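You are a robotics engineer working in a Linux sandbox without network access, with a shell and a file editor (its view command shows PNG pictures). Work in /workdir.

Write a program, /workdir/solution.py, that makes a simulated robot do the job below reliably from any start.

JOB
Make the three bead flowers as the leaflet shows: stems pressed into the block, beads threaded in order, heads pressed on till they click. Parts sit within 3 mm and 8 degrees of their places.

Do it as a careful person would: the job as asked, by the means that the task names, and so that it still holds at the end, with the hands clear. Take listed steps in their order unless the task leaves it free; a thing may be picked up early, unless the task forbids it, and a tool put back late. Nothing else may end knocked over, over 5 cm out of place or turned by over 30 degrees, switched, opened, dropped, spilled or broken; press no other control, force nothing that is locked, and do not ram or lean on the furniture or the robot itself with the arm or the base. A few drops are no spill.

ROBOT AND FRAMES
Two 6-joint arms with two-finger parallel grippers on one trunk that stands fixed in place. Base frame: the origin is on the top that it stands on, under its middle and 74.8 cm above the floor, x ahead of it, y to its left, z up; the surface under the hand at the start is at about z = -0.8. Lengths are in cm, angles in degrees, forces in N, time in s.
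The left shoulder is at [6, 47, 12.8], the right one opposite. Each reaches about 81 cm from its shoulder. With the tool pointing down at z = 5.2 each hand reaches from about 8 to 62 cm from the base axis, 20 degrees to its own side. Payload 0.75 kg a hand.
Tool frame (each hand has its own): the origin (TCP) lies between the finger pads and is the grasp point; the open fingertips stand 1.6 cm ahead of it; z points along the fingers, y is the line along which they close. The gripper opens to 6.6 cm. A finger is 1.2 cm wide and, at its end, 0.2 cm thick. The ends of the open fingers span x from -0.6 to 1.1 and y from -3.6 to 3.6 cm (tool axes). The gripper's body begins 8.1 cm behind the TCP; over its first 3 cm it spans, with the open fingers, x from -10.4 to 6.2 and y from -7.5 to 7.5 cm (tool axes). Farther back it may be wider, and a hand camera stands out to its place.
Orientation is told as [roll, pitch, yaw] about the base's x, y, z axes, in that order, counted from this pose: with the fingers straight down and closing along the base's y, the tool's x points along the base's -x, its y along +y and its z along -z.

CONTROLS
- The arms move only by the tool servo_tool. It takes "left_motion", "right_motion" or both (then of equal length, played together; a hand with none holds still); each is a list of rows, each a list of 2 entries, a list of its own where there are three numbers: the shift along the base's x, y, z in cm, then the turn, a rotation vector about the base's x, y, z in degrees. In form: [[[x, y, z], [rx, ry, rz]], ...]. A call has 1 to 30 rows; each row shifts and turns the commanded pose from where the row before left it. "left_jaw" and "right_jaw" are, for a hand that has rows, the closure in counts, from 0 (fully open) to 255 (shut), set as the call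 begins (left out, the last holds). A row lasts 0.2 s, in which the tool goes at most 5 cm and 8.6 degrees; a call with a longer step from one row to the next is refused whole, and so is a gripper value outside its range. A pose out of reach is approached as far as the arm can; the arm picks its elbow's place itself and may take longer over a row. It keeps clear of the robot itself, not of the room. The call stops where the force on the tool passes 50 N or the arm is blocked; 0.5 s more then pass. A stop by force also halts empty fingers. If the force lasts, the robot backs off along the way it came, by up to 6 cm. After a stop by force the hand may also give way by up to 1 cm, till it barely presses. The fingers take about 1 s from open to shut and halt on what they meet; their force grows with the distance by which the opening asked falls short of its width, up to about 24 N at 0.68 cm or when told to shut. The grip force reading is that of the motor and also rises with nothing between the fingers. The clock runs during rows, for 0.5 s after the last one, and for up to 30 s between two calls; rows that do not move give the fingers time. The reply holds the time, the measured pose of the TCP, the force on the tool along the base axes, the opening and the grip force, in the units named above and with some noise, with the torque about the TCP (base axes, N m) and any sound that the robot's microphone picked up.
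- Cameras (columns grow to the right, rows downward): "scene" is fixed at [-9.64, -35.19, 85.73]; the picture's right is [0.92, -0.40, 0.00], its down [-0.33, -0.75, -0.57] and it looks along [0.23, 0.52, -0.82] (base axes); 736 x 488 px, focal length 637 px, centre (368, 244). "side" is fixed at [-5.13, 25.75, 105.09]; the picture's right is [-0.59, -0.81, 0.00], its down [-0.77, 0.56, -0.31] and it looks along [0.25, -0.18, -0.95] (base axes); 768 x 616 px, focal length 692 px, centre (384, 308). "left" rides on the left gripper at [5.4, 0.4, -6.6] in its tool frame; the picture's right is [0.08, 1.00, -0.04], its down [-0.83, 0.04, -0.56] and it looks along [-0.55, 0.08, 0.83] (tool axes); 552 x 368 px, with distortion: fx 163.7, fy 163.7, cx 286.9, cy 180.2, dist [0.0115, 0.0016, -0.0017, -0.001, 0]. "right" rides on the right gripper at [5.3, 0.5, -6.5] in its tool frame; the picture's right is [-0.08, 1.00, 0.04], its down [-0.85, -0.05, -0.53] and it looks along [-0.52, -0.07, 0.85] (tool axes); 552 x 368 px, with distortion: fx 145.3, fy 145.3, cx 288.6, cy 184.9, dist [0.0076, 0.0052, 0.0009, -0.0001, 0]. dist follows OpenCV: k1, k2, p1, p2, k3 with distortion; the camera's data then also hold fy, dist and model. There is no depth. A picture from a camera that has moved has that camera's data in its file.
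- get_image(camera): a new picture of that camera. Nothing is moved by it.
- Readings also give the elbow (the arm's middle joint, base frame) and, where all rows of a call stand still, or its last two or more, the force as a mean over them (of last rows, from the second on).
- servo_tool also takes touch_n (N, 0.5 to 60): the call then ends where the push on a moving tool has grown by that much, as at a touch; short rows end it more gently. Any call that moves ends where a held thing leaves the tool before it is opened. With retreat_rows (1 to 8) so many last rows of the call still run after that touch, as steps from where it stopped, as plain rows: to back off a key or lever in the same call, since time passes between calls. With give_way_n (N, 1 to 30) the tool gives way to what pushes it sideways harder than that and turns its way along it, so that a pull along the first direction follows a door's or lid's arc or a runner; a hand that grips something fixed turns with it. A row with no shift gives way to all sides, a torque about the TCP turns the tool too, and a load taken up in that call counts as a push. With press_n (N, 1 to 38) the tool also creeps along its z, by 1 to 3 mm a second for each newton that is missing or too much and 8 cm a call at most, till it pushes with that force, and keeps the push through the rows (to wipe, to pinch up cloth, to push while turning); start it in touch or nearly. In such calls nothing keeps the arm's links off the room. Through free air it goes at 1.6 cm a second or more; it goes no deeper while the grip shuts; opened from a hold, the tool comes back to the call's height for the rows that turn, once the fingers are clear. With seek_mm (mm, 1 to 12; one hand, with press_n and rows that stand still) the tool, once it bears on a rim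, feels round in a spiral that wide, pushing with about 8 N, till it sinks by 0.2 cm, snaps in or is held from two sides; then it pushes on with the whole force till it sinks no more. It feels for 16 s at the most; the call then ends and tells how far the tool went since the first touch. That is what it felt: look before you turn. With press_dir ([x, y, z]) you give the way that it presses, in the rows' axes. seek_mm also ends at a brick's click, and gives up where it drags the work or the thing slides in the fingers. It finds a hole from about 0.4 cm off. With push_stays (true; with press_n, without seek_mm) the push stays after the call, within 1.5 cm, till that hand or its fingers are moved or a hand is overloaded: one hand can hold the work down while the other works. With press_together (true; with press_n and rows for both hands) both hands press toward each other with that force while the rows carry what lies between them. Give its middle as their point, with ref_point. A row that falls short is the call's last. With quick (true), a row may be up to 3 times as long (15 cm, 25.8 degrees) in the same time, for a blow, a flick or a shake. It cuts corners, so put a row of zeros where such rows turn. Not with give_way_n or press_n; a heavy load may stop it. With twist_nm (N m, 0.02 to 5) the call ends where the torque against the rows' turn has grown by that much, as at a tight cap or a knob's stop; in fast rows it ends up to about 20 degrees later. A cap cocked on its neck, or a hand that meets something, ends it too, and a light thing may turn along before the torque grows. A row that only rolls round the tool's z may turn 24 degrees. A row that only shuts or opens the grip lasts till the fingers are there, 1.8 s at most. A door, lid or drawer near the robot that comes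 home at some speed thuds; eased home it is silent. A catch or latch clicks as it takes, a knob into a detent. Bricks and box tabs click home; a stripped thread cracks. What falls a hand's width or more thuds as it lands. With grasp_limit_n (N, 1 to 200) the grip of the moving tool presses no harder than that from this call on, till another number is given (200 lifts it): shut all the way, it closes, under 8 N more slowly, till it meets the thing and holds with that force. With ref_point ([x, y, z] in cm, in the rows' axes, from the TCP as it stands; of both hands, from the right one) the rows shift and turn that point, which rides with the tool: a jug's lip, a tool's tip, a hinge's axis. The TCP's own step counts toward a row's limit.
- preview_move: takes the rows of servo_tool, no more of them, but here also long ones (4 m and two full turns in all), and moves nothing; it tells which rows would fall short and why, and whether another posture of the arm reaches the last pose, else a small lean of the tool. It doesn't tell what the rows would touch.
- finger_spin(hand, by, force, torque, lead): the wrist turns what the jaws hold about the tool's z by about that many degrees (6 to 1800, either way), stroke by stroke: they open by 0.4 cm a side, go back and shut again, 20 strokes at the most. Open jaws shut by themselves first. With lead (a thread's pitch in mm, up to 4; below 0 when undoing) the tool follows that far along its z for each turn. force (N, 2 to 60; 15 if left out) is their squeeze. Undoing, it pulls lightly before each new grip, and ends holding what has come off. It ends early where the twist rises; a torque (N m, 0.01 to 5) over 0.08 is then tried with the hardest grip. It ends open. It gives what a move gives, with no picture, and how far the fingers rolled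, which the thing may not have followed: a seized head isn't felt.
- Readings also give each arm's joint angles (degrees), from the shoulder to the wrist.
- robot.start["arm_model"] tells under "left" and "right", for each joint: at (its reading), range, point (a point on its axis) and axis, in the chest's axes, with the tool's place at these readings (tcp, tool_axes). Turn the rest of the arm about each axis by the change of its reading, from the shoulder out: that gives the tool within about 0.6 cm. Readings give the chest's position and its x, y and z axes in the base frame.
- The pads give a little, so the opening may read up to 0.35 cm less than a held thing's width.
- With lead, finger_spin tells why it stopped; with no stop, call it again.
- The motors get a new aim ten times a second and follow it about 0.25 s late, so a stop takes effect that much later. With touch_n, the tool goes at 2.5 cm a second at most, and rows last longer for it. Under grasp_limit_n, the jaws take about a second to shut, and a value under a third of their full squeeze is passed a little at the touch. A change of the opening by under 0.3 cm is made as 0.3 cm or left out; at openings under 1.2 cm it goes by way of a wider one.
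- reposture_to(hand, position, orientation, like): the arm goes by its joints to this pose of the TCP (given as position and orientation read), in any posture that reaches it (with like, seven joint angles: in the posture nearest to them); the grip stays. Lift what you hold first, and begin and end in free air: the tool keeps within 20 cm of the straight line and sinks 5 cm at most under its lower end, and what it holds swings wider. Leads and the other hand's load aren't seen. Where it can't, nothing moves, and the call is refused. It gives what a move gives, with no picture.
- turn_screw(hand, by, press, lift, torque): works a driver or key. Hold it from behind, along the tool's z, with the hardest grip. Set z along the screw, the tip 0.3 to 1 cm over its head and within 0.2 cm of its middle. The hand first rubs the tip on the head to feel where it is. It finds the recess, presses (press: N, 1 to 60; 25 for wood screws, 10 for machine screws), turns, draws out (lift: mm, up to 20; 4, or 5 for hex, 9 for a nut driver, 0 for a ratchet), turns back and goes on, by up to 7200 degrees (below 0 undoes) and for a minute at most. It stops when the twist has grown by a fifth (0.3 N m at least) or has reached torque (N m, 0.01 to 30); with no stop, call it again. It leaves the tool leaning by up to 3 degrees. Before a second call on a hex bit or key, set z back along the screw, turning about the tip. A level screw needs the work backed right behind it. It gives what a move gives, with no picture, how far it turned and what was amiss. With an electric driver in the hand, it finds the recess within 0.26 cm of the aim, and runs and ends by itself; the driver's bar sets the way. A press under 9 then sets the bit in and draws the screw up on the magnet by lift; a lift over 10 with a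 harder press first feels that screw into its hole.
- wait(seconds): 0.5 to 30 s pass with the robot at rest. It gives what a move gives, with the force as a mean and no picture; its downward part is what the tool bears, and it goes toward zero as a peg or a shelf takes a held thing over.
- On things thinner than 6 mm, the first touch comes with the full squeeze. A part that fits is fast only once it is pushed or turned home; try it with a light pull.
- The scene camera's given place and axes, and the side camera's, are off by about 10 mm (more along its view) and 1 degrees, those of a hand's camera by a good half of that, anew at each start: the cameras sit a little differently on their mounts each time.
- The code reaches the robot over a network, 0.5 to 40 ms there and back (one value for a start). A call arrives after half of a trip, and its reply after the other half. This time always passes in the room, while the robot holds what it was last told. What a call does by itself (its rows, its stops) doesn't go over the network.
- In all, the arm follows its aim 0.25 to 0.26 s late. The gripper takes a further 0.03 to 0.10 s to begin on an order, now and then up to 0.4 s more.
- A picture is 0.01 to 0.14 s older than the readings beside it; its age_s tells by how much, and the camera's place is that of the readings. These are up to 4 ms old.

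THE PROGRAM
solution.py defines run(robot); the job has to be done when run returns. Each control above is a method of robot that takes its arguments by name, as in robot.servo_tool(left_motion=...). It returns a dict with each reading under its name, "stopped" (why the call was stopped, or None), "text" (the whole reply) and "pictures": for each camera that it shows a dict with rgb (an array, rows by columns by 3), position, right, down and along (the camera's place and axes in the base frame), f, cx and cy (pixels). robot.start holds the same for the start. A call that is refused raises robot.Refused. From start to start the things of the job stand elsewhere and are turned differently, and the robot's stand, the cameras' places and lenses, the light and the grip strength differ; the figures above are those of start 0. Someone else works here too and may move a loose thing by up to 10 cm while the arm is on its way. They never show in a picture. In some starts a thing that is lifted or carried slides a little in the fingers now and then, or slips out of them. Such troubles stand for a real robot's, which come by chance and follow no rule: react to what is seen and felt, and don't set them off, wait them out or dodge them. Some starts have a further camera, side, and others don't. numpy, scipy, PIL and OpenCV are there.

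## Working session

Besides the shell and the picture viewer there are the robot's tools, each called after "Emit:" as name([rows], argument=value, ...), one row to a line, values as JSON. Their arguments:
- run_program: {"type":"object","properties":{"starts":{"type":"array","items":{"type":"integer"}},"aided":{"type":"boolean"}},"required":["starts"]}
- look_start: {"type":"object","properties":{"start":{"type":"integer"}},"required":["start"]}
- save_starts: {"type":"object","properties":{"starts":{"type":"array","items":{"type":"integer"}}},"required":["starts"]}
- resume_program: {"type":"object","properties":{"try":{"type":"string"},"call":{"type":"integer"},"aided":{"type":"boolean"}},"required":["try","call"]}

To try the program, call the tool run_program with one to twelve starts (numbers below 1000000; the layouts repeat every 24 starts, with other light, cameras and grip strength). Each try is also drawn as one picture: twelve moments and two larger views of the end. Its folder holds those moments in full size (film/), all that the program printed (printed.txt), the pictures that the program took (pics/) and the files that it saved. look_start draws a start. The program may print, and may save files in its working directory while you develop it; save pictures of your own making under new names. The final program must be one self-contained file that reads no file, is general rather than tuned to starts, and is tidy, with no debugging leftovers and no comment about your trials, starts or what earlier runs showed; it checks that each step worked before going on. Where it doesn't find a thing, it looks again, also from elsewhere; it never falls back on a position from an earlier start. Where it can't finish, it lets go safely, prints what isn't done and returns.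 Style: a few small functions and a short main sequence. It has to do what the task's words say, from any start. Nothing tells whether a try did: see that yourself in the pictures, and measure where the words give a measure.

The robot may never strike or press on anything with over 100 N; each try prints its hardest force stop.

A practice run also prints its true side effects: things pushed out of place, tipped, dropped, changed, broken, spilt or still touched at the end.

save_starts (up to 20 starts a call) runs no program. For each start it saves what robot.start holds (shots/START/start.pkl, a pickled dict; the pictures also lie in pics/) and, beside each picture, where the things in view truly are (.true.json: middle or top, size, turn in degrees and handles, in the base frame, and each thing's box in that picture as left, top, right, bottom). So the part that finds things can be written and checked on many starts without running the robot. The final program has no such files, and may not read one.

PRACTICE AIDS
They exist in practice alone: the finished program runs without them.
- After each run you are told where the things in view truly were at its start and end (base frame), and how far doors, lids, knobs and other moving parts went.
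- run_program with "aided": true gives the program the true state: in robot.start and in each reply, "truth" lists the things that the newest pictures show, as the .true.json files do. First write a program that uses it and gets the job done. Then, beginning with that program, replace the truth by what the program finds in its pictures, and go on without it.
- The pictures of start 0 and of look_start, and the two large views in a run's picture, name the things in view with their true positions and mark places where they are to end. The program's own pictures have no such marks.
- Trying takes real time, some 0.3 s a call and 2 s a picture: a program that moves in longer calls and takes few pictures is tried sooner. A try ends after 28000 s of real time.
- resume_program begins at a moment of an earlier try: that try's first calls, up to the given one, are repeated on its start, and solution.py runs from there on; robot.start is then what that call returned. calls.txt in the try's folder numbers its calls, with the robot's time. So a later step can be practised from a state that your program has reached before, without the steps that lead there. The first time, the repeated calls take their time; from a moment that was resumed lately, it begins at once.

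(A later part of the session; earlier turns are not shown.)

```bash
cd /workdir && cat src/g_plan.py
```

```text
# ---------------------------------------------------------------- free space

# Balls (x, y, z, radius) that cover the links, the hand and one finger.
UPPER_ARM_BALLS = np.array([[0, 0, 18, 3], [0, 0, 24, 3], [0, 0, 30, 4.5], [6, -2.5, 30, 3.5], [6, 2.5, 30, 3.5]])
FOREARM_BALLS = lattice([0], [0], np.arange(4, 30, 3.6), [3.5])
HAND_BALLS = np.r_[lattice([-1.9, 0.8], np.linspace(-5.7, 5.7, 5), [-8.6], [2.4]), lattice([0], [0], [-13, -16.5, -20], [4]),
                   [[6, 0.4, -7.4, 1.7], [4.5, 0, -10.5, 1.8], [-8.7, 0, -11.5, 3.7], [-5, 0, -14, 2.8]]]
FINGER_BALLS = np.array([[0.3 + side * spread, y, z, radius] for side in (-1, 1) for spread, y, z, radius in
                         [(0.3, 0.1, 1.3, 0.3), (0.4, 0.3, 0.3, 0.45), (0.6, 0.6, -1.2, 0.75),
                          (1.1, 1.2, -3.2, 1.5), (1.4, 1.3, -5.5, 1.7)]])
LEAST_ROOM = 0.15


def post(place, radius, half_height, lean=0.0):
    return Solid(Pose(place, turn(Y * lean)), np.array([radius, radius, half_height]), radius)


def robot_solids(arms):
    """The trunk and the arms' bases."""
    solids = [post(0 * Z, 5.5, 4), post(0 * Z, 4.2, 10), post(8 * Z, 3, 60, -19)]
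    for foot in (flat(arm.shoulder) for arm in arms):
        solids += [Solid(Pose(foot - 6 * X), np.array([16.5, 10.5, 1])), post(foot, 11, 8.5), post(foot, 6.7, 19)]
    return solids


def balls(arm, q, gap, load=None):
    """Middles and radii of balls that cover an arm and the part that it holds."""
    upper, fore, _, tool = arm.links(q)
    finger = FINGER_BALLS + [0, gap / 2, 0, 0]
    groups = [(upper, UPPER_ARM_BALLS), (fore, FOREARM_BALLS), (tool, np.r_[HAND_BALLS, finger, finger * [1, -1, 1, 1]])]
    if load:
        heights = np.arange(min(load.radius, load.height / 2), load.height, 1.5)
        groups.append((tool * load.pose, lattice([0], [0], heights, [load.radius])))
    return np.concatenate([frame(group[:, :3]) for frame, group in groups]), np.concatenate([g[:, 3] for _, g in groups])


def stacked(solids):
    """Many solids as one, whose distance has a row for each."""
    p, rotations, half, rounding = map(np.array, zip(*[(s.pose.p, s.pose.R, s.half, s.rounding) for s in solids]))
    return Solid(Pose(p[:, None], rotations), half[:, None], rounding[:, None])


class Room:
    """The free space round all things but one part."""

    def __init__(self, scene, arms, part=None):
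        others = [other.solid for other in scene.parts if other.pose is not None and other is not part]
        self.solids = stacked(robot_solids(arms) + scene.stands + scene.leaflet.sheets + scene.walls + others)
        self.clutter, self.table = stacked(scene.clutter + scene.walls), scene.table

    def clearance(self, arm, q, gap, load=None, height=-2):
        """How far an arm stays from all things, and from a height over the table."""
        middles, radii = balls(arm, q, gap, load)
        return min(np.min(self.solids.distance(middles) - radii), np.min(middles[:, 2] - radii) - self.table - height)

    def crowds(self, arm, pose):
        return self.clearance(arm, arm.joints_for(pose), FULL_GAP, arm.load) < 2

    def allows(self, arm, poses):
        """Whether the tool can go straight through some poses with room to spare."""
        least = min(self.clearance(arm, arm.goal, arm.gap, arm.load) - 0.3, 1)
        path = [q for a, b in zip(poses, poses[1:]) for q in arm.postures(a, b, 2)][:-1]
        return all(q is not None and self.clearance(arm, q, arm.gap, arm.load) > least for q in path)

    def cost(self, arm, pose, rise, gap):
        """How awkward it is to come straight down onto a pose; infinite if it can't be done."""
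        postures = []
        for height in np.linspace(0, rise, 3):
            postures.append(arm.joints_for(pose + height * Z, 6))
            if postures[-1] is None:
                return np.inf
        middles, radii = balls(arm, postures[0], gap)
        lows = middles[:, 2] - radii - self.table
        room = min(lows[radii > 1].min() + 0.3, *(self.clearance(arm, q, gap) for q in postures))
        if room < LEAST_ROOM:
            return np.inf
        clutter = np.min(self.clutter.distance(middles[lows < 3]) - radii[lows < 3], initial=0.5)
        _, _, elbow, roll, _, spin = postures[-1]
        strain = (max(65 - elbow, 0) / 20) ** 2 + (max(elbow - 150, 0) / 15) ** 2 + (roll / 45) ** 2 + (spin / 150) ** 2
        return strain + 1.5 / min(room, 2) + 3 * (0.5 - clutter)

    def route(self, arm, goal, gap):
        """Postures by which an arm gets to a goal: the shortest way that leaves room."""
        def room(a, b):
            count = int(np.sum(abs(a - b) * [1, 1, 0.8, 0.3, 0.5, 0.2]) / 2) + 2
            return min(self.clearance(arm, q, gap, arm.load, 2) for q in np.linspace(a, b, count))

        def ways_out(q):
            lifts = [arm.joints_for(arm.tool(q) + height * Z) for height in (4, 8, 13, 18)]
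            ways = [[q]] + [[q, lift] for lift in lifts if lift is not None]
            ways += [way + [np.array([q[0], 2, 78, 0, 100, q[5]])] for way in ways]
            return [(min(map(room, way, way[1:] or way)), way) for way in ways]

        starts, ends = ways_out(arm.goal), ways_out(goal)
        wanted = min(2, starts[0][0] - 0.1, ends[0][0] - 0.1)
        routes = [(min(a, b), out[-1], back[-1], out + back[::-1]) for a, out in starts for b, back in ends]
        best = (-np.inf, None)
        for most, a, b, route in sorted(routes, key=lambda item: np.sum(5 + norm(np.diff(item[3], axis=0)[:, :3]))):
            if best[0] < min(most, wanted):
                best = max(best, (min(most, room(a, b)), route[1:]), key=lambda item: item[0])
        if best[0] < min(wanted, 0):
            raise Failed(f"no free way for the {arm.side} arm")
        return best[1]


# ---------------------------------------------------------------- planning grasps

PAD = np.array([0.3, 0, FINGERTIP])   # the middle between the fingers' ends
HOVER, EASY = 6.0, 6.0                # height of approach; cost up to which no other plan is tried


@dataclass
class Move:
    """An arm carries a part from the tool pose grasp to the tool pose target; held is its pose in the tool's frame."""
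    cost: float = np.inf
    arm: Arm = None
    held: Pose = None
    grasp: Pose = None
    target: Pose = None
    mounts: bool = False


def cheapest(moves):
    return min(moves, key=lambda move: move.cost, default=Move())


def opening(part, held):
    return min(2 * abs(held(part.points)[:, 1]).max() + 1.7, FULL_GAP)


def grasp_pose(part, yaw, tilt):
    """The fingers reach a little beyond the part's middle, but stay off the ground."""
    tool = tool_pose(part.middle, yaw, tilt)
    spare = part.middle[2] - part.pose(part.points)[:, 2].min() - 0.35 - 0.5 * abs(tool.R[2, 0])
    return tool * Pose(Z * min(0.45 if part.sort == "bead" else 0.75, spare / -tool.axis[2]) - PAD)


def grasps(part):
    """Lists of tool poses that hold a part alike."""
    if part.upright:
        yaws = heading(part.pose.R[:, 0]) + (45 + 90 * np.arange(4) if part.sides == 4 else
                                             90 + np.arange(0, 360, 180 / (part.sides or 12)))
        return [[grasp_pose(part, yaw, tilt) for yaw in yaws] for tilt in range(-30, 41, 10)]
    yaws = heading(part.pose.axis) + np.array([0, 180])
    return [[grasp_pose(part, yaw, tilt)] for yaw in yaws for tilt in range(-40, 51, 10)]


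def aligned(tool, held, goal):
    """The tool pose, turned as little as can be, that puts a held part's foot and axis onto those of a goal."""
    rotation = swing((tool * held).axis, goal.axis) @ tool.R
    return Pose(goal.p - rotation @ held.p, rotation)


class Planner:
    """Finds the next move for one part. With some chance in its costs, it does not repeat a plan that failed."""

    def __init__(self, scene, arms, flower, chance):
        self.scene, self.arms, self.flower, self.part = scene, arms, flower, flower.to_do[0]
        self.room, self.chance = Room(scene, arms, self.part), chance
        self.held = [Move(0, arm, arm.load.pose, arm.pose) for arm in arms if arm.load]

    def cost(self, arm, pose, rise, gap, usual_tilt):
        return self.room.cost(arm, pose, rise, gap) + (angle(pose.axis, -Z) / usual_tilt) ** 2 + self.chance * RANDOM.random()

    def holds(self, part):
        """Each arm's cheapest grasp for each way to hold a part. Only a head has a right way up."""
        ends = [part.pose] if part.upright or part.sort == "head" else [part.pose, part.pose * Pose(Z * part.height, DOWN)]
        moves = []
        for arm, poses in itertools.product(self.arms, grasps(part)):
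            gap = opening(part, poses[0].inv * part.pose)
            best = cheapest(Move(self.cost(arm, pose, HOVER, gap, 18), arm, grasp=pose) for pose in poses)
            moves += [replace(best, held=best.grasp.inv * end) for end in ends]
        return sorted(moves, key=lambda move: move.cost)

    def carry(self, holds, goals, rise=HOVER):
        """The cheapest way to bring the part to one of some poses."""
        best = Move()
        for hold in holds:
            gap = opening(self.part, hold.held)
            for target in (goal * hold.held.inv for goal in goals if hold.cost < best.cost):
                cost = hold.cost + self.cost(hold.arm, target, rise, gap, 25)
                best = cheapest([best, replace(hold, cost=cost, target=target)])
        return best

    def stand(self, holds, place, rise=HOVER):
        return self.carry(holds, [Pose(place, turn(Z * yaw)) for yaw in np.arange(0.0, 360, 20)], rise)

    def mount(self, holds):
        flower = self.flower
        holds = [hold for hold in holds if self.part.sort != "head" or angle(hold.held.axis, -Z) < 35]
        return replace(self.stand(holds, flower.foot(Z * (flower.mouth - flower.depth)), flower.depth + 4), mounts=True)

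    def press(self):
        """The cheapest way to set shut fingertips on top of the flower."""
        top = max((part.pose(Z * part.height) for part in self.flower.parts[:self.flower.done]), key=Z.dot) + 0.4 * Z
        tools = [tool_pose(top, yaw, tilt) * Pose(-PAD) for yaw, tilt in lattice(range(0, 360, 20), [-15, 0, 10, 20])]
        return cheapest(Move(self.cost(arm, tool, 4, 0, 10), arm, target=tool) for arm in self.arms for tool in tools)

    def spots(self, start):
        """Free places on the table that the arms nearest to a start and to the flower reach well."""
        places = lattice(np.arange(8, 50, 1.5), np.arange(-18, 50, 1.5), [self.scene.table + 1])
        free = np.minimum(self.room.solids.distance(places).min(0), self.room.clutter.distance(places).min(0) + 1)
        score = np.minimum(free, 7) - 0.02 * norm(places - start) - 100 * (free < self.part.radius + 1.5)
        for end in (start, self.flower.foot.p):
            arm = min(self.arms, key=lambda arm: norm(arm.shoulder - end))
            score -= 0.6 * np.maximum(abs(norm(flat(places - arm.shoulder)) - 39) - 11, 0)
        for _ in range(4):
            place = places[np.argmax(score)]
            if score.max() > -50:
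                yield place - Z
            score[norm(places - place) < 7] = -100

    def fetch(self):
        """Mounts the part if that is easy; else stands it on a better spot, or first lays it another way round."""
        part, stands = self.part, self.part.sort != "stem"
        holds = self.held or self.holds(part)
        best = self.mount(holds)
        spots = list(self.spots(holds[0].grasp.p)) if best.cost > EASY else []
        for spot in spots * stands:
            first = self.stand(holds, spot)
            if first.cost < best.cost:
                second = self.mount(self.holds(part.resting(spot, 0, 0)))
                best = cheapest([best, replace(first, cost=first.cost + second.cost)])
        if best.cost == np.inf and part.pose and not part.upright:
            for spot, yaw in itertools.product(spots, np.arange(0.0, 360, 45)):
                turned = part.at(nudged(part.pose, np.r_[spot - self.scene.ground(part.middle), 0, 0, yaw], part.waist * Z))
                first = self.carry(holds, [turned.pose])
                if first.cost < best.cost:
                    second = self.stand(self.holds(turned), spot) if stands else self.mount(self.holds(turned))
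                    best = cheapest([best, replace(first, cost=first.cost + second.cost)])
        return best

    def lay_aside(self):
        return cheapest(self.stand(self.held, spot) for spot in self.spots(self.flower.foot.p))

    def next_move(self):
        if self.part.pose is None and not self.held:
            raise Failed(f"the {self.part} is not in sight")
        move = self.fetch() if self.flower.firm else self.press()
        if move.cost == np.inf:
            raise Failed(f"no way to get at the {self.part}")
        return move
```

```bash
cd /workdir && cat src/h_act.py src/i_main.py; cat mk.sh rs.sh
```

```text
# ---------------------------------------------------------------- handling one part

# Offsets (ahead, sideways) at which a part is offered when it meets a rim.
PECKS = [(0, 0), (0.13, 0), (-0.13, 0), (0, 0.13), (0, -0.13), (0.27, 0), (-0.27, 0), (0.15, 0.15), (-0.15, -0.15)]
FREE_WAY = {"stem": 1.55, "bead": 1.25, "head": 0.65}   # a part that gets this far is not on a rim
GRIPPED_PUSH, MOST_PUSH = 16, 40   # the hardest push on a part in the fingers, and with shut fingertips


def travel(arm, room, pose, gap):
    """Brings the hand to a pose by a free way; empty fingers take the given opening."""
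    goal, arm.lead, arm.heard = arm.joints_for(pose), np.zeros(6), ""
    if goal is None:
        raise Failed(f"out of the {arm.side} arm's reach")
    for via in room.route(arm, goal, gap):
        arm.play([via], None if arm.load else gap)


def glance(arm, room, pose, point):
    """Views of a point from up to two free places beside a pose of the tool, and then from that pose."""
    way, side, views = flat(point - pose(arm.mount.p)), 3 * pose.R[:, 1], []
    ahead = unit(way) * np.clip(norm(way), 4, 6)
    for shift in (ahead + side, 0.4 * ahead - side, ahead - side, side, -side, ahead + 4 * Z, -0.6 * ahead, 4 * Z):
        if len(views) < 2 and room.allows(arm, [arm.tool(arm.goal), pose + shift, pose]):
            arm.line(pose + shift)
            views.append(look(arm))
    arm.line(pose)
    return views + [look(arm)]


def take(arm, room, part, move):
    """Finds a part precisely, grips it and lifts it."""
    travel(arm, room, move.grasp + HOVER * Z, opening(part, move.held))
    views = glance(arm, room, move.grasp + (HOVER - 1) * Z, part.middle)
    found = [locate(views, part.at(part.pose + rise * Z), 1.4, 0.8) for rise in (0, 0.9, -0.9)]
    pose, shown = max(found, key=lambda item: item[1] - 0.02 * norm(item[0].p - part.pose.p))
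    note("see", part, views, pose, shown)  #DEV
    if shown < FAINT:
        raise Failed(f"the {part} is no longer where it was")
    grasp = pose * part.pose.inv * move.grasp
    arm.sink(grasp, PAD)
    arm.grip(0)
    held = arm.pose.inv * grasp * move.held
    note("grip", part, arm, grasp, held, move)  #DEV
    width = min(np.ptp(move.held(part.points)[:, 1]), 2 * part.radius)
    if not 0.87 * width - 0.13 < arm.gap < 1.2 * width:
        raise Failed(f"the fingers have no good hold of the {part}")
    arm.load, part.pose = part.at(held + Y * (move.held.p - held.p)), None
    arm.line(grasp + HOVER * Z, 1.2)


def let_go(arm):
    """Opens the fingers and tells where the part was."""
    pose, gap, arm.load = arm.pose * arm.load.pose, opening(arm.load, arm.load.pose), None
    arm.grip(gap)
    return pose


def back_off(arm):
    """Lifts the hand clear after trouble. It keeps a part that it still holds."""
    if arm.gap < 0.2:
        arm.load = None
    if not arm.load:
        arm.grip(min(arm.gap + 1, FULL_GAP))
    arm.play([q for q in arm.postures(arm.pose, arm.pose + HOVER * Z, 1.5) if q is not None])
    arm.sync()


def check_hold(arm, views):
    """Measures how the part sits in the fingers, and masks it in the views."""
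    part = arm.load.at(arm.pose * arm.load.pose)
    pose, counts = measure([view.in_hand() for view in views], part, 0.7 + 0.05 * part.height, [0.2, 0.2, 0.2, 2, 2])
    note("hold", arm, views, pose, counts)  #DEV
    if certainty(part, counts) > FAINT:
        arm.load.pose = arm.pose.inv * pose
    for view in views:
        view.hide_load()


def put_down(arm, room, part, move):
    """Sets the held part down on the table."""
    travel(arm, room, move.target + HOVER * Z, arm.gap)
    check_hold(arm, [look(arm)])
    target = aligned(move.target, arm.load.pose, move.target * move.held)
    arm.sink(target + -0.2 * Z, PAD)
    note("put", part, arm, target)  #DEV
    pose = let_go(arm)
    part.pose = pose + Z * (move.target(move.held.p) - pose.p)
    arm.line(target + HOVER * Z, 2)


def find_flower(arm, room, flower, hover):
    """Measures a flower, and the part that is held over it, from three sides."""
    views = glance(arm, room, hover, flower.foot.p)
    if arm.load:
        check_hold(arm, views)
    foot, counts = measure(views, flower.column(), 1.2, [1, 1, 0.3, 1, 1])
    note("column", flower, flower.column(), views, foot, counts)  #DEV
    if np.sort(counts[0] / (counts[1] + 8))[-2:].mean() < SURE:
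        raise Failed("the block is no longer where it was")
    flower.stand(foot)
    return views


def engage(arm, room, flower, hover):
    """Offers the held part till stem and hole find each other; gives the tool pose at which they met."""
    for ahead, sideways in PECKS:
        find_flower(arm, room, flower, hover)
        entry = aligned(hover, arm.load.pose, Pose(flower.foot(Z * flower.mouth)))
        entry += ahead * np.cross(entry.R[:, 1], Z) + sideways * entry.R[:, 1]
        arm.sink(entry + 0.3 * Z, arm.load.pose.p)
        note("over", flower, arm, entry, (ahead, sideways), [look(arm)])  #DEV
        if arm.probe(entry, FREE_WAY[arm.load.sort] + 0.4) > FREE_WAY[arm.load.sort]:
            return entry
        note("blocked", flower, arm, entry, [look(arm)])  #DEV
        arm.line(entry + 4 * Z, 1.5)
    raise Failed(f"the {arm.load} does not go on")


def push(arm, pose, most):
    """Pushes down harder and harder, and tells whether the thing below clicked or bore the hardest push."""
    for force in np.arange(6, most + 6, 5):
        if "snap" not in arm.heard and arm.push < most and arm.pose.p[2] > pose.p[2] - 1.6:
            arm.press(pose + Z * (arm.pose.p - pose.p), force)
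            say("      press", force, arm.push, arm.pose.p - pose.p)  #DEV
    home = "snap" in arm.heard or arm.push > 0.9 * most
    arm.press(pose + Z * (arm.pose.p - pose.p), 0)
    return home


def find_mounted(views, part):
    """The pose of a part on its flower, or None if it does not show there."""
    pose, shown = locate(views, replace(part, pieces=[piece for piece in part.pieces if piece.colour]), 0.6, 0.4)
    note("sits", part, views, pose, shown)  #DEV
    return pose if shown > SURE and norm(pose.p - part.pose.p) < 1 else None


def mount(arm, room, flower, move):
    """Puts the held part on its flower."""
    sort, depth = arm.load.sort, flower.depth
    hover = move.target + (depth + 4) * Z
    travel(arm, room, hover, arm.gap)
    end = engage(arm, room, flower, hover) + -depth * Z
    if sort == "head":
        push(arm, end, GRIPPED_PUSH)
    else:
        arm.line(end, 0.7)
    note("in", flower, arm, end)  #DEV
    flower.add(let_go(arm), firm="snap" in arm.heard)
    arm.line(hover, 2)
    if sort == "bead":
        flower.firm = bool(find_mounted(glance(arm, room, hover, flower.foot.p), flower.last))


def make_sure(arm, room, flower, move):
    """Looks for the part that was put on last. Shut fingertips press a stem or a head till it clicks."""
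    part, hover = flower.last, move.target + 4 * Z
    travel(arm, room, hover, FULL_GAP)
    pose = find_mounted(find_flower(arm, room, flower, hover), part)
    flower.firm = bool(pose) and part.sort == "bead"
    if pose and not flower.firm:
        touch = move.target + ((pose if part.sort == "head" else part.pose)(Z * part.height) - move.target(PAD))
        arm.grip(0)
        arm.sink(touch + 0.2 * Z, PAD)
        arm.line(touch + -0.2 * Z)
        flower.firm = push(arm, touch, MOST_PUSH)
        arm.line(hover)
    if not flower.firm:
        flower.undo()
        raise Failed(f"the {part} is not on its flower")


# ---------------------------------------------------------------- the job

# Viewpoints (x, y, z, yaw, tilt) from which the hand cameras see the whole table.
TOURS = {"left": [(40, 40, 26, 30, 15), (37, 40, 25, 67, 8), (30, 39, 24, 113, -4), (34, 34, 25, 100, -15),
                  (31, 22, 24, 62, -8), (26, 12, 25, 0, 25), (14, 14, 24, 10, 0), (36, 7, 24, -22, 6),
                  (22, 4, 24, -70, 15), (16, 16, 24, -108, -13), (34, 20, 24, -76, -15), (35, 38, 24, -120, -3),
                  (31, 37, 25, -30, 0)],
         "right": [(29, -23, 24, 99, 6), (39, -13, 24, 41, 20), (26, -2, 24, 79, -2), (16, -6, 24, 18, -8),
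                   (35, -5, 24, -56, -12), (23, -12, 24, -95, -2), (36, -16, 24, -44, -9), (29, -37, 25, 20, 0)]}
RESTS = {"left": (30, 45, 25, 0, 0), "right": (30, -45, 25, 0, 0)}
MOST_MOVES = 7   # for one part


def viewpoint(arm, x, y, z, yaw, tilt):
    """A pose high over the table, and higher by what hangs from the hand."""
    return tool_pose([x, y, z + (arm.load.waist if arm.load else 0)], yaw, tilt)


class Builder:
    """Works with one arm at a time while the other one rests."""

    def __init__(self, robot):
        self.troubles, self.scene, self.lost = (Failed, robot.Refused), None, False
        self.arms = [Arm(robot, side) for side in TOURS]
        self.busy = self.arms[-1]

    def go(self, pose):
        if self.scene:
            travel(self.busy, Room(self.scene, self.arms), pose, FULL_GAP)
        else:
            self.busy.play([self.busy.joints_for(pose)], FULL_GAP)

    def use(self, arm):
        """Sends the arm that worked last to its resting place unless it goes on."""
        if self.busy is not arm:
            self.go(viewpoint(self.busy, *RESTS[self.busy.side]))
        self.busy = arm or self.busy

    def tour(self, scatter):
        """Pictures of the whole table, from viewpoints that are scattered round the usual ones."""
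        views = []
        for arm in self.arms:
            self.use(arm)
            for place in TOURS[arm.side]:
                pose = viewpoint(arm, *(place + scatter * RANDOM.uniform(-1, 1, 5) * [1, 1, 0.3, 5, 2]))
                if arm.joints_for(pose) is not None and not (self.scene and Room(self.scene, self.arms).crowds(arm, pose)):
                    self.go(pose)
                    views.append(look(arm))
        return views

    def get_bearings(self):
        """Calibrates the arms, reads the leaflet and finds the kit."""
        for arm in self.arms:
            arm.sync()
        for scatter in (0, 1, 1.5):
            try:
                matches = Matches(self.tour(scatter))
                calibrate(self.arms, matches)
                self.scene = Scene(matches.views, matches.points())
                note("scene", self)  #DEV
                return
            except Failed as trouble:
                print(f"Looking again: {trouble}")
        raise Failed("the kit was not found")

    def advance(self, flower, chance):
        """Makes one move with a flower's next part."""
        planner = Planner(self.scene, self.arms, flower, chance)
        move = planner.next_move()
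        note("move", self, planner.part, move)  #DEV
        self.use(move.arm)
        if not flower.firm:
            return make_sure(move.arm, planner.room, flower, move)
        if not move.arm.load:
            take(move.arm, planner.room, planner.part, move)
        if move.mounts:
            mount(move.arm, planner.room, flower, move)
        else:
            put_down(move.arm, planner.room, planner.part, move)

    def recover(self, flower):
        """A part that slipped right over its flower may be on it. After other trouble, all is looked at anew."""
        arm = self.busy
        pose = arm.load and arm.pose * arm.load.pose
        back_off(arm)
        if pose and not arm.load and norm(flat(pose.p - flower.foot.p)) < 1:
            flower.add(pose, firm=False)
        else:
            self.scene.survey(self.tour(3))
            note("scene", self)  #DEV

    def add(self, flower):
        """Mounts a flower's next part."""
        part, failures = flower.to_do[0], 0
        for _ in range(MOST_MOVES):
            try:
                if self.lost:
                    self.recover(flower)
                self.lost = False
                self.advance(flower, chance=failures)
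            except self.troubles as trouble:
                print(f"Trouble with the {part}: {trouble}")
                failures, self.lost = failures + 1, True
            if part not in flower.to_do:
                return
        raise Failed(f"the {part} could not be mounted")

    def withdraw(self):
        """Sets down what a hand still holds and takes the hands clear."""
        for arm in (arm for arm in self.arms if arm.load):
            flower = next(flower for flower in self.scene.flowers if flower.to_do and str(flower.to_do[0]) == str(arm.load))
            planner = Planner(self.scene, self.arms, flower, 0)
            self.use(arm)
            put_down(arm, planner.room, planner.part, planner.lay_aside())
        self.use(None)


def run(robot):
    builder = Builder(robot)
    try:
        builder.get_bearings()
        for sort in ("stem", "bead", "head"):
            for flower in sorted(builder.scene.flowers, key=lambda flower: flower.parts[0].height):
                while flower.to_do and flower.to_do[0].sort == sort:
                    builder.add(flower)
        print("The three flowers are made.")
    except builder.troubles as trouble:
        left = [str(part) for flower in builder.scene.flowers for part in flower.to_do] if builder.scene else ["all parts"]
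        print(f"Stopped: {trouble}. Not mounted: {', '.join(left)}.")
    builder.withdraw()
#!/bin/bash
# mk.sh [extra files]: development build; mk.sh final: clean build
if [ "$1" = final ]; then cat src/*.py | grep -v '#DEV' > solution.py; else cat src/*.py exp/notes.py "$@" exp/dev.py > solution.py; fi
#!/bin/bash
# rs.sh RUN CALL [extra]: dev build that goes on from the 'move' note at that call
cat > tmp/resume.py <<EOF


def _resume(self):
    import zlib
    with open('/workdir/runs/$1/notes.pkl','rb') as f:
        while True:
            n,w,z=_pk.load(f)
            if w=='move' and n==$2: break
    b=_back(_pk.loads(zlib.decompress(z)))[0];self.arms,self.scene=b.arms,b.scene
    self.busy=next((a for a in self.arms if a.side==b.busy),None)
    for a in self.arms: a.robot=self.robot
    note('scene',self)
Builder.get_bearings=_resume
Builder.__init__=lambda s,robot:vars(s).update(robot=robot,lost=False,troubles=(Failed,robot.Refused))
EOF
./mk.sh tmp/resume.py "${@:3}"
```

```bash
cd /workdir && cat exp/notes.py exp/off.py tmp/v.py tmp/plan.py tmp/sum2.py; cat exp/dev.py | head -60
```

```text
# ---- development notes
_NAMES=[None,'green bead','orange bead','pink bead','purple bead','green bead','yellow bead','orange bead','white bead','teal bead','pink bead','purple bead','green bead','yellow stem','blue head','green stem']
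_KIND={'green bead':'round','pink bead':'round','white bead':'round','orange bead':'disc','purple bead':'cube','yellow bead':'barrel','teal bead':'barrel','yellow stem':'short','green stem':'long','orange stem':'medium|mid','blue head':'forget','white head':'daisy','red head':'tulip'}
def _true(part,p):
    import re
    T=[t for t in DEV['truth'] or [] if re.search(_KIND[str(part)],t['name']) and norm(np.array(t['centre'])-p)<2.5]
    return min(T,key=lambda t:norm(np.array(t['centre'])-p),default=None)
def _err(part,pose):
    c=pose(Z*part.height/2);t=_true(part,c)
    return (c-t['centre'],t['tilt']) if t else (np.full(3,np.nan),None)
_N=open('notes.pkl','wb')
def _plain(o):
    if isinstance(o,View): return ('View',o.n)
    if isinstance(o,Arm): return ('Arm',_plain({k:v for k,v in vars(o).items() if k!='robot'}))
    if isinstance(o,(Pose,Solid,Piece,Part,Flower,Scene,Leaflet,Move)): return (type(o).__name__,_plain(vars(o)))
    if isinstance(o,Builder): return ('Builder',_plain(dict(arms=o.arms,scene=o.scene,busy=o.busy and o.busy.side)))
    if isinstance(o,dict): return {k:_plain(v) for k,v in o.items() if k not in('image','page')}
    if isinstance(o,list): return [_plain(v) for v in o]
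    return o
def _back(o):
    if isinstance(o,tuple) and len(o)==2 and isinstance(o[1],dict):
        x=object.__new__(globals()[o[0]]);vars(x).update(_back(o[1]));return x
    if isinstance(o,dict): return {k:_back(v) for k,v in o.items()}
    if isinstance(o,list): return [_back(v) for v in o]
    return o
_look=look
def look(arm):
    v=_look(arm);v.n=DEV['n'];return v
def note(what,*a):
    import zlib
    _pk.dump((DEV['n'],what,zlib.compress(_pk.dumps(_plain(list(a))))),_N);_N.flush()
    tl=lambda g:round(np.degrees(np.arcsin(-g.R[2,0])))
    if what=='scene':
        S=a[0].scene;say('SCENE scale',round(S.scale,3),'table',S.table,'missing',[str(p) for p in S.parts if p.pose is None],'lying',[str(p) for p in S.parts if p.pose is not None and not p.upright],[f.done for f in S.flowers])
    if what=='move':
        _,p,m=a;say('MOVE',p,m.arm.side,'mount' if m.mounts else 'shift',m.cost,*((m.grasp.p,tl(m.grasp)) if m.grasp else ['PRESS']),'->',m.target.p,tl(m.target))
    if what in('see','sits'):
        p,V,pose,c=a;say('  ',what,len(V),'moved',pose(Z*p.waist)-p.middle,'lean',angle(pose.axis,Z),'cert',float(c),'err',*_err(p,pose))
    if what=='grip':
        p,arm,g,held,m=a;say('   grip miss',held(Z*p.waist)-m.held(Z*p.waist),'gap',arm.gap,np.ptp(m.held(p.points)[:,1]),'push',arm.push,'err',*_err(p,arm.pose*held))
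    if what=='hold':
        arm,V,pose,c=a;p=arm.load;pose=arm.pose.inv*pose;say('   hold',len(V),'mid',pose(Z*p.waist)-p.middle,'turn',turn_between(p.pose.R,pose.R).round(1),'cert',float(certainty(p,c)),'err',*_err(p,arm.pose*pose))
    if what=='column':
        f,p,V,pose,c=a;s=f.parts[0];say('  ',what,pose(Z*p.waist)-p.middle,'lean',turn_between(p.pose.R,pose.R)[:2].round(1),'share',share(c),(c[0]/(c[1]+1)).round(1),'err',*(_err(s,pose*Pose(Z*f.seat(0))) if f.done else ()))
    if what=='over':
        f,arm,e,off,V=a;p=arm.load;t=_true(p,(arm.pose*p.pose)(Z*p.height/2));s=f.parts[0];ts=f.done and _true(s,s.pose(Z*s.height/2))
        F=np.array([np.cross(e.R[:,1],Z),e.R[:,1],Z])
        V[0].hide(V[0].tool(p.pose(p.points)));c=f.column().at(f.foot);ft,_=measure(V,c,.4,[.3,.3,.001,.01,.01])
        say('   OVER',off,'col',(F@(ft.p-f.foot.p))[:2],'miss',F@(arm.pose(p.pose.p)-e(p.pose.p)),'true',F@(np.array(t['centre'])-ts['centre']-Z*(p.height+s.height)/2) if t and ts else None)
    if what in('in','put'):
        f,arm,e=a;p=arm.load;say('  ',what,arm.pose(p.pose.p)-e(p.pose.p),'push',arm.push,'gap',arm.gap,'err',*_err(p,arm.pose*p.pose),*[(t['centre'],t['yaw'],t['tilt']) for t in DEV['truth'] or [] if 'block' in t['name']])
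import sys,time,re;sys.path.insert(0,'.')
from util import *
import os
def say(*a): print(*[('%.2f'%x if isinstance(x,float) else x) for x in a])
open('tmp/all.py','w').write(''.join(open(f).read() for f in sorted(glob.glob('src/*.py'))))
exec(compile(open('tmp/all.py').read(),'tmp/all.py','exec'))
def tourviews(run,n=21):
    L=readlog(run)
    class Rb: start=L[0][2]
    A={s:Arm(Rb,s) for s in('left','right')};V=[]
    for name,k,r in L[1:]:
        if name=='get_image':
            V.append(View(r['pictures'][k['camera']],A[k['camera']]))
            if len(V)==n: break
        else:
            for a in A.values(): a.read(r)
    return list(A.values()),V,truth(int(run.split('start')[1])%24)
def caltour(run,n=21):
    f='tmp/cal_%s.pkl'%run.split('/')[-1]
    A,V,T=tourviews(run,n)
    if not os.path.exists(f):
        M=Matches(V);calibrate(A,M);pickle.dump(([(a.offsets,a.mount.p,a.mount.R,a.balance) for a in A],M.points()),open(f,'wb'))
    c,P=pickle.load(open(f,'rb'))
    for a,(o,p,R,b) in zip(A,c): a.offsets,a.mount,a.balance=o,Pose(p,R),b
    for v in V: v.follow_arm()
    return A,V,T,P
def facing(v,c,half=3.5,size=350,items=(),grid=False,up=Z):
    """virtual crop looking straight at c"""
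    c=np.array(c,float);d=unit(c-v.pose.p);r=unit(np.cross(d,up+.01*X));u=np.cross(r,d);t=np.linspace(-half,half,size)
    im=cv2.remap(v.rgb[...,::-1].copy(),v.project(c+t[None,:,None]*r-t[:,None,None]*u).astype(np.float32),None,cv2.INTER_CUBIC);k=(size-1)/2/half
    if grid:
        for a,b in lattice(*[np.arange(-int(half),half)]*2): cv2.circle(im,(int((a+half)*k+.5),int((b+half)*k+.5)),2 if a==b==0 else 1,(255,0,0),-1)
    for i,pts,px,_ in trace(v,items):
        pose=items[i][0]
        for p,ok in zip(pose(pts)-v.pose.p,v.shows(px)):
            p=p*norm(c-v.pose.p)/(p@d);cv2.circle(im,(int((p@r+half)*k*8),int((half-p@u)*k*8)),7,(0,0,255) if ok else (255,0,0),-1,16,3)
    return im
def plot(S,V,h=1.5):
    im=mosaic(V,TABLE+Z*(S.table+h)).astype(np.uint8);im=np.ascontiguousarray(im[...,::-1])
    def poly(pts,c): cv2.polylines(im,[cv2.convexHull(np.round((pts-TABLE[0,0])[:,1::-1]/CELL).astype(np.int32))],True,c)
    for s in S.stands+S.leaflet.sheets+S.walls: poly(s.points,(0,0,255))
    for s in S.clutter: poly(s.pose.p[None]+.1*circle(4),(0,0,0))
    for p in S.parts:
        if p.pose is not None: poly(p.middle+1.4*(p.pose(p.points)-p.middle),(255,0,0))
    return im[::-1,::-1]
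NAMES=[None,'green bead','orange bead','pink bead','purple bead','green bead','yellow bead','orange bead','white bead','teal bead','pink bead','purple bead','green bead','yellow stem','blue head','green stem']
def check(S,T):
    E=[min([p.pose(Z*p.height/2)-t['centre'] for p in S.parts if str(p)==n and p.pose is not None] or [np.ones(3)*99],key=norm) for n,t in list(zip(NAMES,T))[1:]];m=np.median(E,0)
    return 'shift',m,'table %.2f scale %.3f'%(S.table-T[0]['foot_top_z'][0],S.scale*22/T[0]['size'][0]),[(n,e-m) for n,e in zip(NAMES[1:],E) if norm(e-m)>.55],'missing',[str(p) for p in S.parts if p.pose is None]
import zlib
def notes(run):
    """yields (call number, what, args, reply) of a run"""
    if '/' not in run: run=sorted(glob.glob(f'runs/{run}*'))[0]
    L=[]
    with open(run+'/log.pkl','rb') as f:
        while True:
            try: L.append(pickle.load(f))
            except Exception: break
    A={}
    def back(o):
        if isinstance(o,tuple) and len(o)==2 and o[0]=='View':
            n,k,r=L[o[1]];a=A[k['camera']];a.read(next(x[2] for x in L[o[1]::-1] if 'left_position' in x[2]))
            p=r['pictures'][k['camera']];v=View(dict(p,rgb=cv2.imdecode(p['rgb'],1)),a);v.n=o[1];return v
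        if isinstance(o,tuple) and len(o)==2 and isinstance(o[1],dict):
            x=object.__new__(globals()[o[0]]);vars(x).update(back(o[1]));return x
        if isinstance(o,dict): return {k:back(v) for k,v in o.items()}
        if isinstance(o,list): return [back(v) for v in o]
        return o
    with open(run+'/notes.pkl','rb') as f:
        while True:
            try: n,what,z=pickle.load(f)
            except Exception: break
            get=lambda z=z:back(pickle.loads(zlib.decompress(z)))
            if what=='scene': A.update({a.side:a for a in get()[0].arms})
            yield n,what,get,L
def shown(v,p,c=None,half=3.5,size=300): return facing(v,p.middle if c is None else c,half,size,[(p.pose,x) for x in p.pieces])
def tours(run,only=None):
    """yields (n, builder after the survey, views) of the later tours"""
    last=None
    for n,w,get,L in notes(run):
        if w=='scene' and last and (only is None or n in only):
            B=get()[0];A={a.side:a for a in B.arms};V=[]
            for i in range(last+1,n+1):
                nm,k,r=L[i]
                if nm=='get_image':
                    p=r['pictures'][k['camera']];V.append(View(dict(p,rgb=cv2.imdecode(p['rgb'],1)),A[k['camera']]))
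                elif 'left_position' in r: [a.read(r) for a in A.values()]
            yield n,B,V
        last=n or 1
"""v.py RUN n:what[:half] ... : overlay crops of notes"""
exec(open('exp/off.py').read())
ims=[];want=[a.split(':') for a in sys.argv[2:]]
for n,w,get,L in notes(sys.argv[1]):
    for x in want:
        if int(x[0])==n and x[1]==w:
            a=get();h=float(x[2]) if len(x)>2 else 3.5;c=None
            if w in('see','sits'): p,V=a[0].at(a[2]),a[1]
            if w=='hold': p,V=a[0].load.at(a[2]),a[1];[setattr(v,'pose',a[0].pose*a[0].mount) for v in V]
            if w=='column': p,V=a[1].at(a[3]),a[2];c=p.pose(Z*p.waist/2)
            if w in('over','blocked'):
                f,arm,V=a[0],a[1],a[-1];p=arm.load.at(arm.pose*arm.load.pose);col=f.column().at(f.foot)
                ims.append(facing(V[0],p.pose.p,h,240,[(col.pose,q) for q in col.pieces[-1:]]+[(p.pose,q) for q in p.pieces]));continue
            ims+=[shown(v,p,c,h,240) for v in (V[-1:] if len(x)>3 else V)]
mont(ims,'tmp/a.png',6)
exec(open('exp/off.py').read())
for run in sorted(glob.glob(sys.argv[1])):
    A,V,T,P=caltour(run);S=pickle.load(open('tmp/scene_%s.pkl'%run[5:],'rb'));t=time.time();out=[]
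    for a in A: a.goal=a.joints
    for sort in('stem','bead','head'):
        for f in sorted(S.flowers,key=lambda f:f.parts[0].height):
            while f.done<len(f.parts) and f.parts[f.done].sort==sort:
                p=f.parts[f.done];o=''
                for k in range(4):
                    try:
                        pl=Planner(S,A,f,0);m=pl.next_move();a=m.arm;gap=opening(p,m.held)
                        a.load=None;r1=pl.room.route(a,a.joints_for(m.grasp+HOVER*Z),gap);a.goal=r1[-1];a.load=p.at(m.held)
                        r2=pl.room.route(a,a.joints_for(m.target+(f.depth+4 if m.mounts else HOVER)*Z),gap);a.goal=r2[-1]
                    except Failed as e: o+=' FAIL '+str(e);break
                    tl=lambda g:round(np.degrees(np.arcsin(-g.R[2,0])))
                    if not m.mounts or m.cost>4.5 or k: o+=' %s%.0f(%d,%d)'%(a.side[0],m.cost,tl(m.grasp),tl(m.target))
                    p.pose=m.target*m.held;a.load=None
                    if m.mounts: break
                f.done+=1;f.stand(f.foot)
                if o: out.append(p.colour[:3]+p.sort[0]+o)
    print(run[-2:],'%.0fs'%(time.time()-t),'; '.join(out))
"""sum2.py RUN: only the unusual moves"""
import sys,subprocess,re
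n=0
for l in subprocess.run(['python','tmp/sum.py']+sys.argv[1:2],capture_output=True,text=True).stdout.split('\n'):
    low=[float(x) for x in re.findall(r'(?:see\d|h|c|sits\d)(\.\d\d)',l)]
    if l[:2]=='==': n=0
    if l and (not l[0].isdigit() or l.count('>')>1 or min(low or [0])<(.3 if 'redh' in l else .42) or (' P ' in l and 'SNAP' not in l) or re.search(r'see[12]',l)):
        n+=1
        l=re.sub(r'scale \S+ table \S+ |missing \[\] |lying \[.red head.\] |TROUBLE (Trouble with the )?|(?<=\d) \d+s(?=\])','',l)
        if n<int((sys.argv[2:] or [16])[0]) or 'Stopped' in l or 'made' in l: print(l[:190])


# ---- development logging
import pickle as _pk, time as _tm, traceback as _tb
np.set_printoptions(precision=2,suppress=True,linewidth=190)
_OUT=open('out.txt','w'); LOG=[]; DEV={'n':0,'t':0,'truth':None}
def say(*a): print('[%d %.0fs]'%(DEV['n'],DEV['t']),*[('%.2f'%x if isinstance(x,float) else x) for x in a],file=_OUT,flush=True)
_print=print
def print(*a,**k): _print(*a,**k) if k else say('TROUBLE',*a)
class Logged:
    def __init__(s,robot):
        s._r=robot; s.start=robot.start; s.Refused=robot.Refused; s._f=open('log.pkl','wb'); s._keep('start',{},robot.start)
    def _keep(s,name,k,r):
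        r=dict(r); r['pictures']={c:dict(p,rgb=cv2.imencode('.png',p['rgb'])[1]) for c,p in r['pictures'].items()}
        _pk.dump((name,k,r),s._f); s._f.flush(); DEV['t']=r.get('time',DEV['t']); DEV['truth']=r.get('truth',DEV['truth']); DEV['last']=r
    def __getattr__(s,name):
        def call(**k):
            r=getattr(s._r,name)(**k); DEV['n']+=1; s._keep(name,k,r)
            odd={a:b for a,b in r.items() if b and not a.startswith(('left_','right_','chest','left joints','right joints')) and a not in('text','time','pictures','truth','taken')}
            odd=[f'{a}: {b}' for a,b in odd.items() if a!='stops so far']+[l for l in r.get('text','').split('\n') if l and ':' not in l and l!='taken']
            if odd: say('   !!',odd)
            return r
        return call
_run=run
def run(robot):
    t=_tm.time()
    try: _run(Logged(robot))
    except Exception as e: say("CRASH",_tb.format_exc()[-500:] if not isinstance(e,Failed) else e)
    finally: say('real time',_tm.time()-t,'cpu',_tm.process_time())
```

```bash
cd /workdir && grep -n "MOVE\|TROUBLE" runs/030_start90/out.txt | head -20; sed -n 1,400p runs/030_start90/out.txt | awk '/MOVE/ && /green stem/ {c++} c==1' | head -70 | cut -c1-220
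```

```text
26:[46 52s] MOVE yellow stem left mount 1.50 [37.92 49.12  8.49] 0 -> [28.3  21.94  9.15] 0
34:[84 101s] MOVE yellow stem left shift 0.75 PRESS -> [28.29 21.92 12.45] 0
41:[103 118s] MOVE orange stem left mount 1.50 [44.   46.93 12.21] 0 -> [27.52  6.8  12.91] 0
49:[140 151s] MOVE orange stem left shift 0.75 PRESS -> [27.48  6.79 16.21] 0
57:[160 168s] MOVE green stem left mount 1.51 [50.31 44.47 13.57] 0 -> [27.87 14.37 14.16] 2
96:[318 287s] TROUBLE Trouble with the green stem: the green stem does not go on
119:[357 334s] MOVE green stem left mount 0.91 [29.91 44.99 37.6 ] 0 -> [27.94 14.57 14.26] 7
156:[501 447s] TROUBLE Trouble with the green stem: the green stem does not go on
180:[540 497s] MOVE green stem left mount 1.38 [30.01 45.04 37.79] 1 -> [27.85 14.55 14.46] 13
198:[613 566s] MOVE green stem left shift 1.28 PRESS -> [27.79 14.45 17.32] 0
206:[633 584s] MOVE green bead left mount 1.74 [41.35  8.79  1.96] 0 -> [28.24 21.87  9.99] 0
215:[675 619s] MOVE orange bead left mount 2.22 [29.15 -5.81  1.79] 10 -> [28.04 22.2  10.74] 10
224:[719 657s] MOVE pink bead left mount 1.91 [20.89 29.25  1.94] 0 -> [28.19 21.99  9.99] 0
233:[761 692s] MOVE teal bead left mount 2.45 [35.22 -1.65  2.2 ] 10 -> [27.47  6.93 10.32] 10
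242:[804 731s] MOVE pink bead left mount 1.71 [28.02 39.15  1.8 ] 0 -> [27.33  6.92 12.64] 0
251:[846 770s] MOVE purple bead left mount 1.81 [25.26 32.97  1.89] 0 -> [27.36  6.92 13.89] 0
260:[890 808s] MOVE green bead left mount 2.78 [35.22  8.95  1.91] -10 -> [27.66  7.04 13.8 ] -10
269:[934 845s] MOVE purple bead left mount 3.32 [34.68 34.1   1.76] 10 -> [27.69 14.62  9.67] 10
278:[976 884s] MOVE green bead left mount 2.01 [40.17  4.55  1.99] 0 -> [27.71 14.43 11.83] 0
287:[1018 920s] MOVE yellow bead left mount 1.95 [38.09 17.13  2.16] 0 -> [27.71 14.47 14.54] 0
[160 168s] MOVE green stem left mount 1.51 [50.31 44.47 13.57] 0 -> [27.87 14.37 14.16] 2
[167 174s]    see 3 moved [-0.39  0.4   0.06] lean 0.11 cert 0.87 err [nan nan nan] None
[173 180s]    grip miss [ 0.01 -0.04  0.12] gap 0.51 0.78 push 2.40 err [nan nan nan] None
[181 188s]    hold 3 mid [-0.01  0.02  0.01] turn [ 0.7 -0.6 -0. ] cert 0.92 err [nan nan nan] None
[181 188s]    column [-0.01 -0.02 -0.08] lean [ 0. -0.] share 0.67 [0.6 1. ] err
[187 192s]    OVER (0, 0) col [ 0.02 -0.  ] miss [0.11 0.05 0.22] true None
[189 194s]       probe -0.02/2 -0.03/6
[197 199s]    hold 3 mid [ 0.01 -0.   -0.01] turn [ 0.2  0.7 -0. ] cert 0.89 err [nan nan nan] None
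[197 199s]    column [-0.01  0.01  0.03] lean [ 0. -0.] share 0.66 [0.6 1. ] err
[203 204s]    OVER (0.13, 0) col [ 0.02 -0.01] miss [0.02 0.15 0.33] true None
[204 205s]       probe -0.00/6
[212 210s]    hold 3 mid [ 0.   -0.01 -0.  ] turn [-0. -0. -0.] cert 0.91 err [nan nan nan] None
[212 210s]    column [-0.    0.01  0.04] lean [ 0. -0.] share 0.66 [0.6 1. ] err
[218 214s]    OVER (-0.13, 0) col [ 0.02 -0.  ] miss [-0.05 -0.02  0.35] true None
[220 216s]       probe -0.06/4 -0.05/9
[228 221s]    hold 3 mid [ 0.01 -0.   -0.02] turn [ 0.   0.9 -0. ] cert 0.90 err [nan nan nan] None
[228 221s]    column [ 0.   -0.01 -0.01] lean [ 0. -0.] share 0.65 [0.6 1. ] err
[234 226s]    OVER (0, 0.13) col [ 0. -0.] miss [ 0.11 -0.06  0.41] true None
[236 227s]       probe -0.06/0 -0.07/6
[244 233s]    hold 3 mid [0.   0.01 0.  ] turn [ 0.2  0.2 -0. ] cert 0.90 err [nan nan nan] None
[244 233s]    column [ 0.01  0.01 -0.05] lean [ 0. -0.] share 0.66 [0.6 1. ] err
[250 237s]    OVER (0, -0.13) col [-0.02 -0.02] miss [ 0.08 -0.11  0.36] true None
[252 239s]       probe 0.01/3 0.02/9
[260 244s]    hold 3 mid [ 0.01 -0.01 -0.02] turn [-0.1  1.2 -0. ] cert 0.91 err [nan nan nan] None
[260 244s]    column [-0.02 -0.    0.1 ] lean [ 0. -0.] share 0.65 [0.6 1. ] err
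[266 248s]    OVER (0.27, 0) col [0.02 0.01] miss [ 0.01 -0.04  0.51] true None
[268 250s]       probe 0.09/-0 -0.06/8
[276 256s]    hold 3 mid [ 0.01 -0.   -0.01] turn [-0.   0.6  0. ] cert 0.93 err [nan nan nan] None
[276 256s]    column [-0.    0.   -0.02] lean [ 0. -0.] share 0.66 [0.6 0.9] err
[282 260s]    OVER (-0.27, 0) col [0.   0.02] miss [-0.07  0.01  0.36] true None
[284 262s]       probe 0.07/-0 -0.03/7
[292 268s]    hold 3 mid [-0.   -0.01 -0.01] turn [-0.2  0.3  0. ] cert 0.93 err [nan nan nan] None
[292 268s]    column [ 0.01 -0.01 -0.05] lean [ 0. -0.] share 0.66 [0.6 0.9] err
[298 272s]    OVER (0.15, 0.15) col [0.03 0.01] miss [-0.03  0.    0.39] true None
[300 274s]       probe 0.02/-1 0.02/6
[308 279s]    hold 3 mid [ 0.01 -0.   -0.01] turn [ 0.1  0.7 -0. ] cert 0.92 err [nan nan nan] None
[308 279s]    column [-0.01 -0.    0.06] lean [ 0. -0.] share 0.64 [0.6 0.9] err
[314 283s]    OVER (-0.15, -0.15) col [0.   0.01] miss [ 0.07 -0.08  0.32] true None
[316 285s]       probe -0.03/1 -0.01/6
[318 287s] TROUBLE Trouble with the green stem: the green stem does not go on
[357 334s]    block 0.88
[357 334s]    green stem True [27.81 19.84 -0.5 ] 0.39 0.24
[357 334s]    blue head True [12.43  2.92 -0.39] 0.85 0.34
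[357 334s]    red head True [40.72 26.97  0.79] 0.84 1.03
[357 334s]    white head True [40.61 -9.62 -0.15] 0.87 0.81
[357 334s]    orange bead True [29.12 -5.78 -0.27] 0.89 0.79
[357 334s]    orange bead True [ 11.56 -10.99  -0.35] 0.91 0.66
[357 334s]    purple bead True [34.62 34.16 -0.38] 0.88 1.27
[357 334s]    purple bead True [24.97 33.16 -0.4 ] 0.87 1.01
[357 334s]    green bead True [40.03  4.79 -0.32] 0.89 1.46
[357 334s]    pink bead True [20.64 29.33 -0.34] 0.85 1.26
[357 334s]    pink bead True [27.83 38.56  0.11] 0.50 1.21
[357 334s]    green bead True [41.36  9.11 -0.27] 0.88 1.45
[357 334s]    green bead True [34.79  9.1  -0.27] 0.89 1.41
[357 334s]    pink bead True [27.86 39.3  -0.39] 0.50 1.21
[357 334s]    pink bead True [ 40.24 -19.79  -0.41] 0.36 0.26
[357 334s]    pink bead True [ 25.2  -28.01  -0.57] 0.32 0.24
[357 334s]    green bead True [41.36  9.11 -0.27] 0.88 1.45
[357 334s]    yellow bead True [38.   17.38 -0.43] 0.85 1.29
[357 334s]    teal bead True [35.19 -1.55 -0.4 ] 0.90 1.59
[357 334s]    white bead True [11.86 21.39 -0.35] 0.83 0.92
[357 334s] SCENE scale 1.08 table -0.40 missing ['green stem'] lying ['red head'] [1, 0, 1]
```

```bash
cd /workdir && export OMP_NUM_THREADS=1 OPENBLAS_NUM_THREADS=1; grep -h -A3 "OVER" runs/030_start90/out.txt | grep "OVER\|probe" | sed -n 19,52p | cut -c1-150; python tmp/v.py 030_start90 187:over:1.5 190:blocked:1.5 181:hold:1.5:1 181:hold:8:1 181:column:2.5 
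```

```text
[298 272s]    OVER (0.15, 0.15) col [0.03 0.01] miss [-0.03  0.    0.39] true None
[300 274s]       probe 0.02/-1 0.02/6
[314 283s]    OVER (-0.15, -0.15) col [0.   0.01] miss [ 0.07 -0.08  0.32] true None
[316 285s]       probe -0.03/1 -0.01/6
[371 353s]    OVER (0, 0) col [ 0.02 -0.01] miss [ 0.02 -0.1   0.15] true None
[372 354s]       probe -0.04/6
[386 364s]    OVER (0.13, 0) col [ 0.   -0.01] miss [-0.04 -0.01  0.28] true None
[388 366s]       probe 0.03/2 0.02/8
[402 375s]    OVER (-0.13, 0) col [-0.02 -0.  ] miss [0.06 0.15 0.28] true None
[403 376s]       probe 0.05/6
[417 386s]    OVER (0, 0.13) col [ 0.02 -0.  ] miss [-0.01  0.08  0.42] true None
[420 389s]       probe 0.04/-1 -0.02/4 -0.03/9
[434 398s]    OVER (0, -0.13) col [ 0.01 -0.01] miss [ 0.02 -0.04  0.36] true None
[436 400s]       probe -0.01/-1 -0.04/7
[450 410s]    OVER (0.27, 0) col [ 0.05 -0.01] miss [-0.03 -0.11  0.36] true None
[452 412s]       probe 0.10/4 0.08/8
[466 421s]    OVER (-0.27, 0) col [0.02 0.01] miss [-0.03  0.04  0.36] true None
[468 423s]       probe 0.01/4 0.00/9
[482 433s]    OVER (0.15, 0.15) col [ 0.02 -0.01] miss [-0.06 -0.01  0.27] true None
[484 435s]       probe -0.02/4 -0.01/6
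[498 444s]    OVER (-0.15, -0.15) col [0.03 0.01] miss [-0.05 -0.04  0.31] true None
[499 446s]       probe 0.05/6
[554 522s]    OVER (0, 0) col [0.01 0.01] miss [-0.04 -0.07  0.31] true None
[557 524s]       probe -0.04/0 -0.18/2 -0.15/8
[571 534s]    OVER (0.13, 0) col [ 0.01 -0.01] miss [0.07 0.07 0.28] true None
[573 536s]       probe -0.07/1 -0.06/8
[587 546s]    OVER (-0.13, 0) col [0.05 0.02] miss [-0.05 -0.07  0.3 ] true None
[589 547s]       probe 0.06/2 0.06/8
[603 557s]    OVER (0, 0.13) col [ 0.02 -0.01] miss [ 0.02 -0.13  0.28] true None
[610 563s]       probe -0.10/1 -0.35/1 -0.65/0 -1.00/0 -1.27/-0 -1.65/-0 -1.91/0
[660 607s]    OVER (0, 0) col [ 0.02 -0.01] miss [0.07 0.03 0.24] true None
[666 612s]       probe -0.08/2 -0.38/0 -0.72/1 -0.99/1 -1.32/1 -1.58/1
[704 646s]    OVER (0, 0) col [ 0. -0.] miss [0.01 0.01 0.35] true None
[710 650s]       probe 0.09/2 -0.36/0 -0.61/0 -0.89/-0 -1.23/0 -1.55/-0
```

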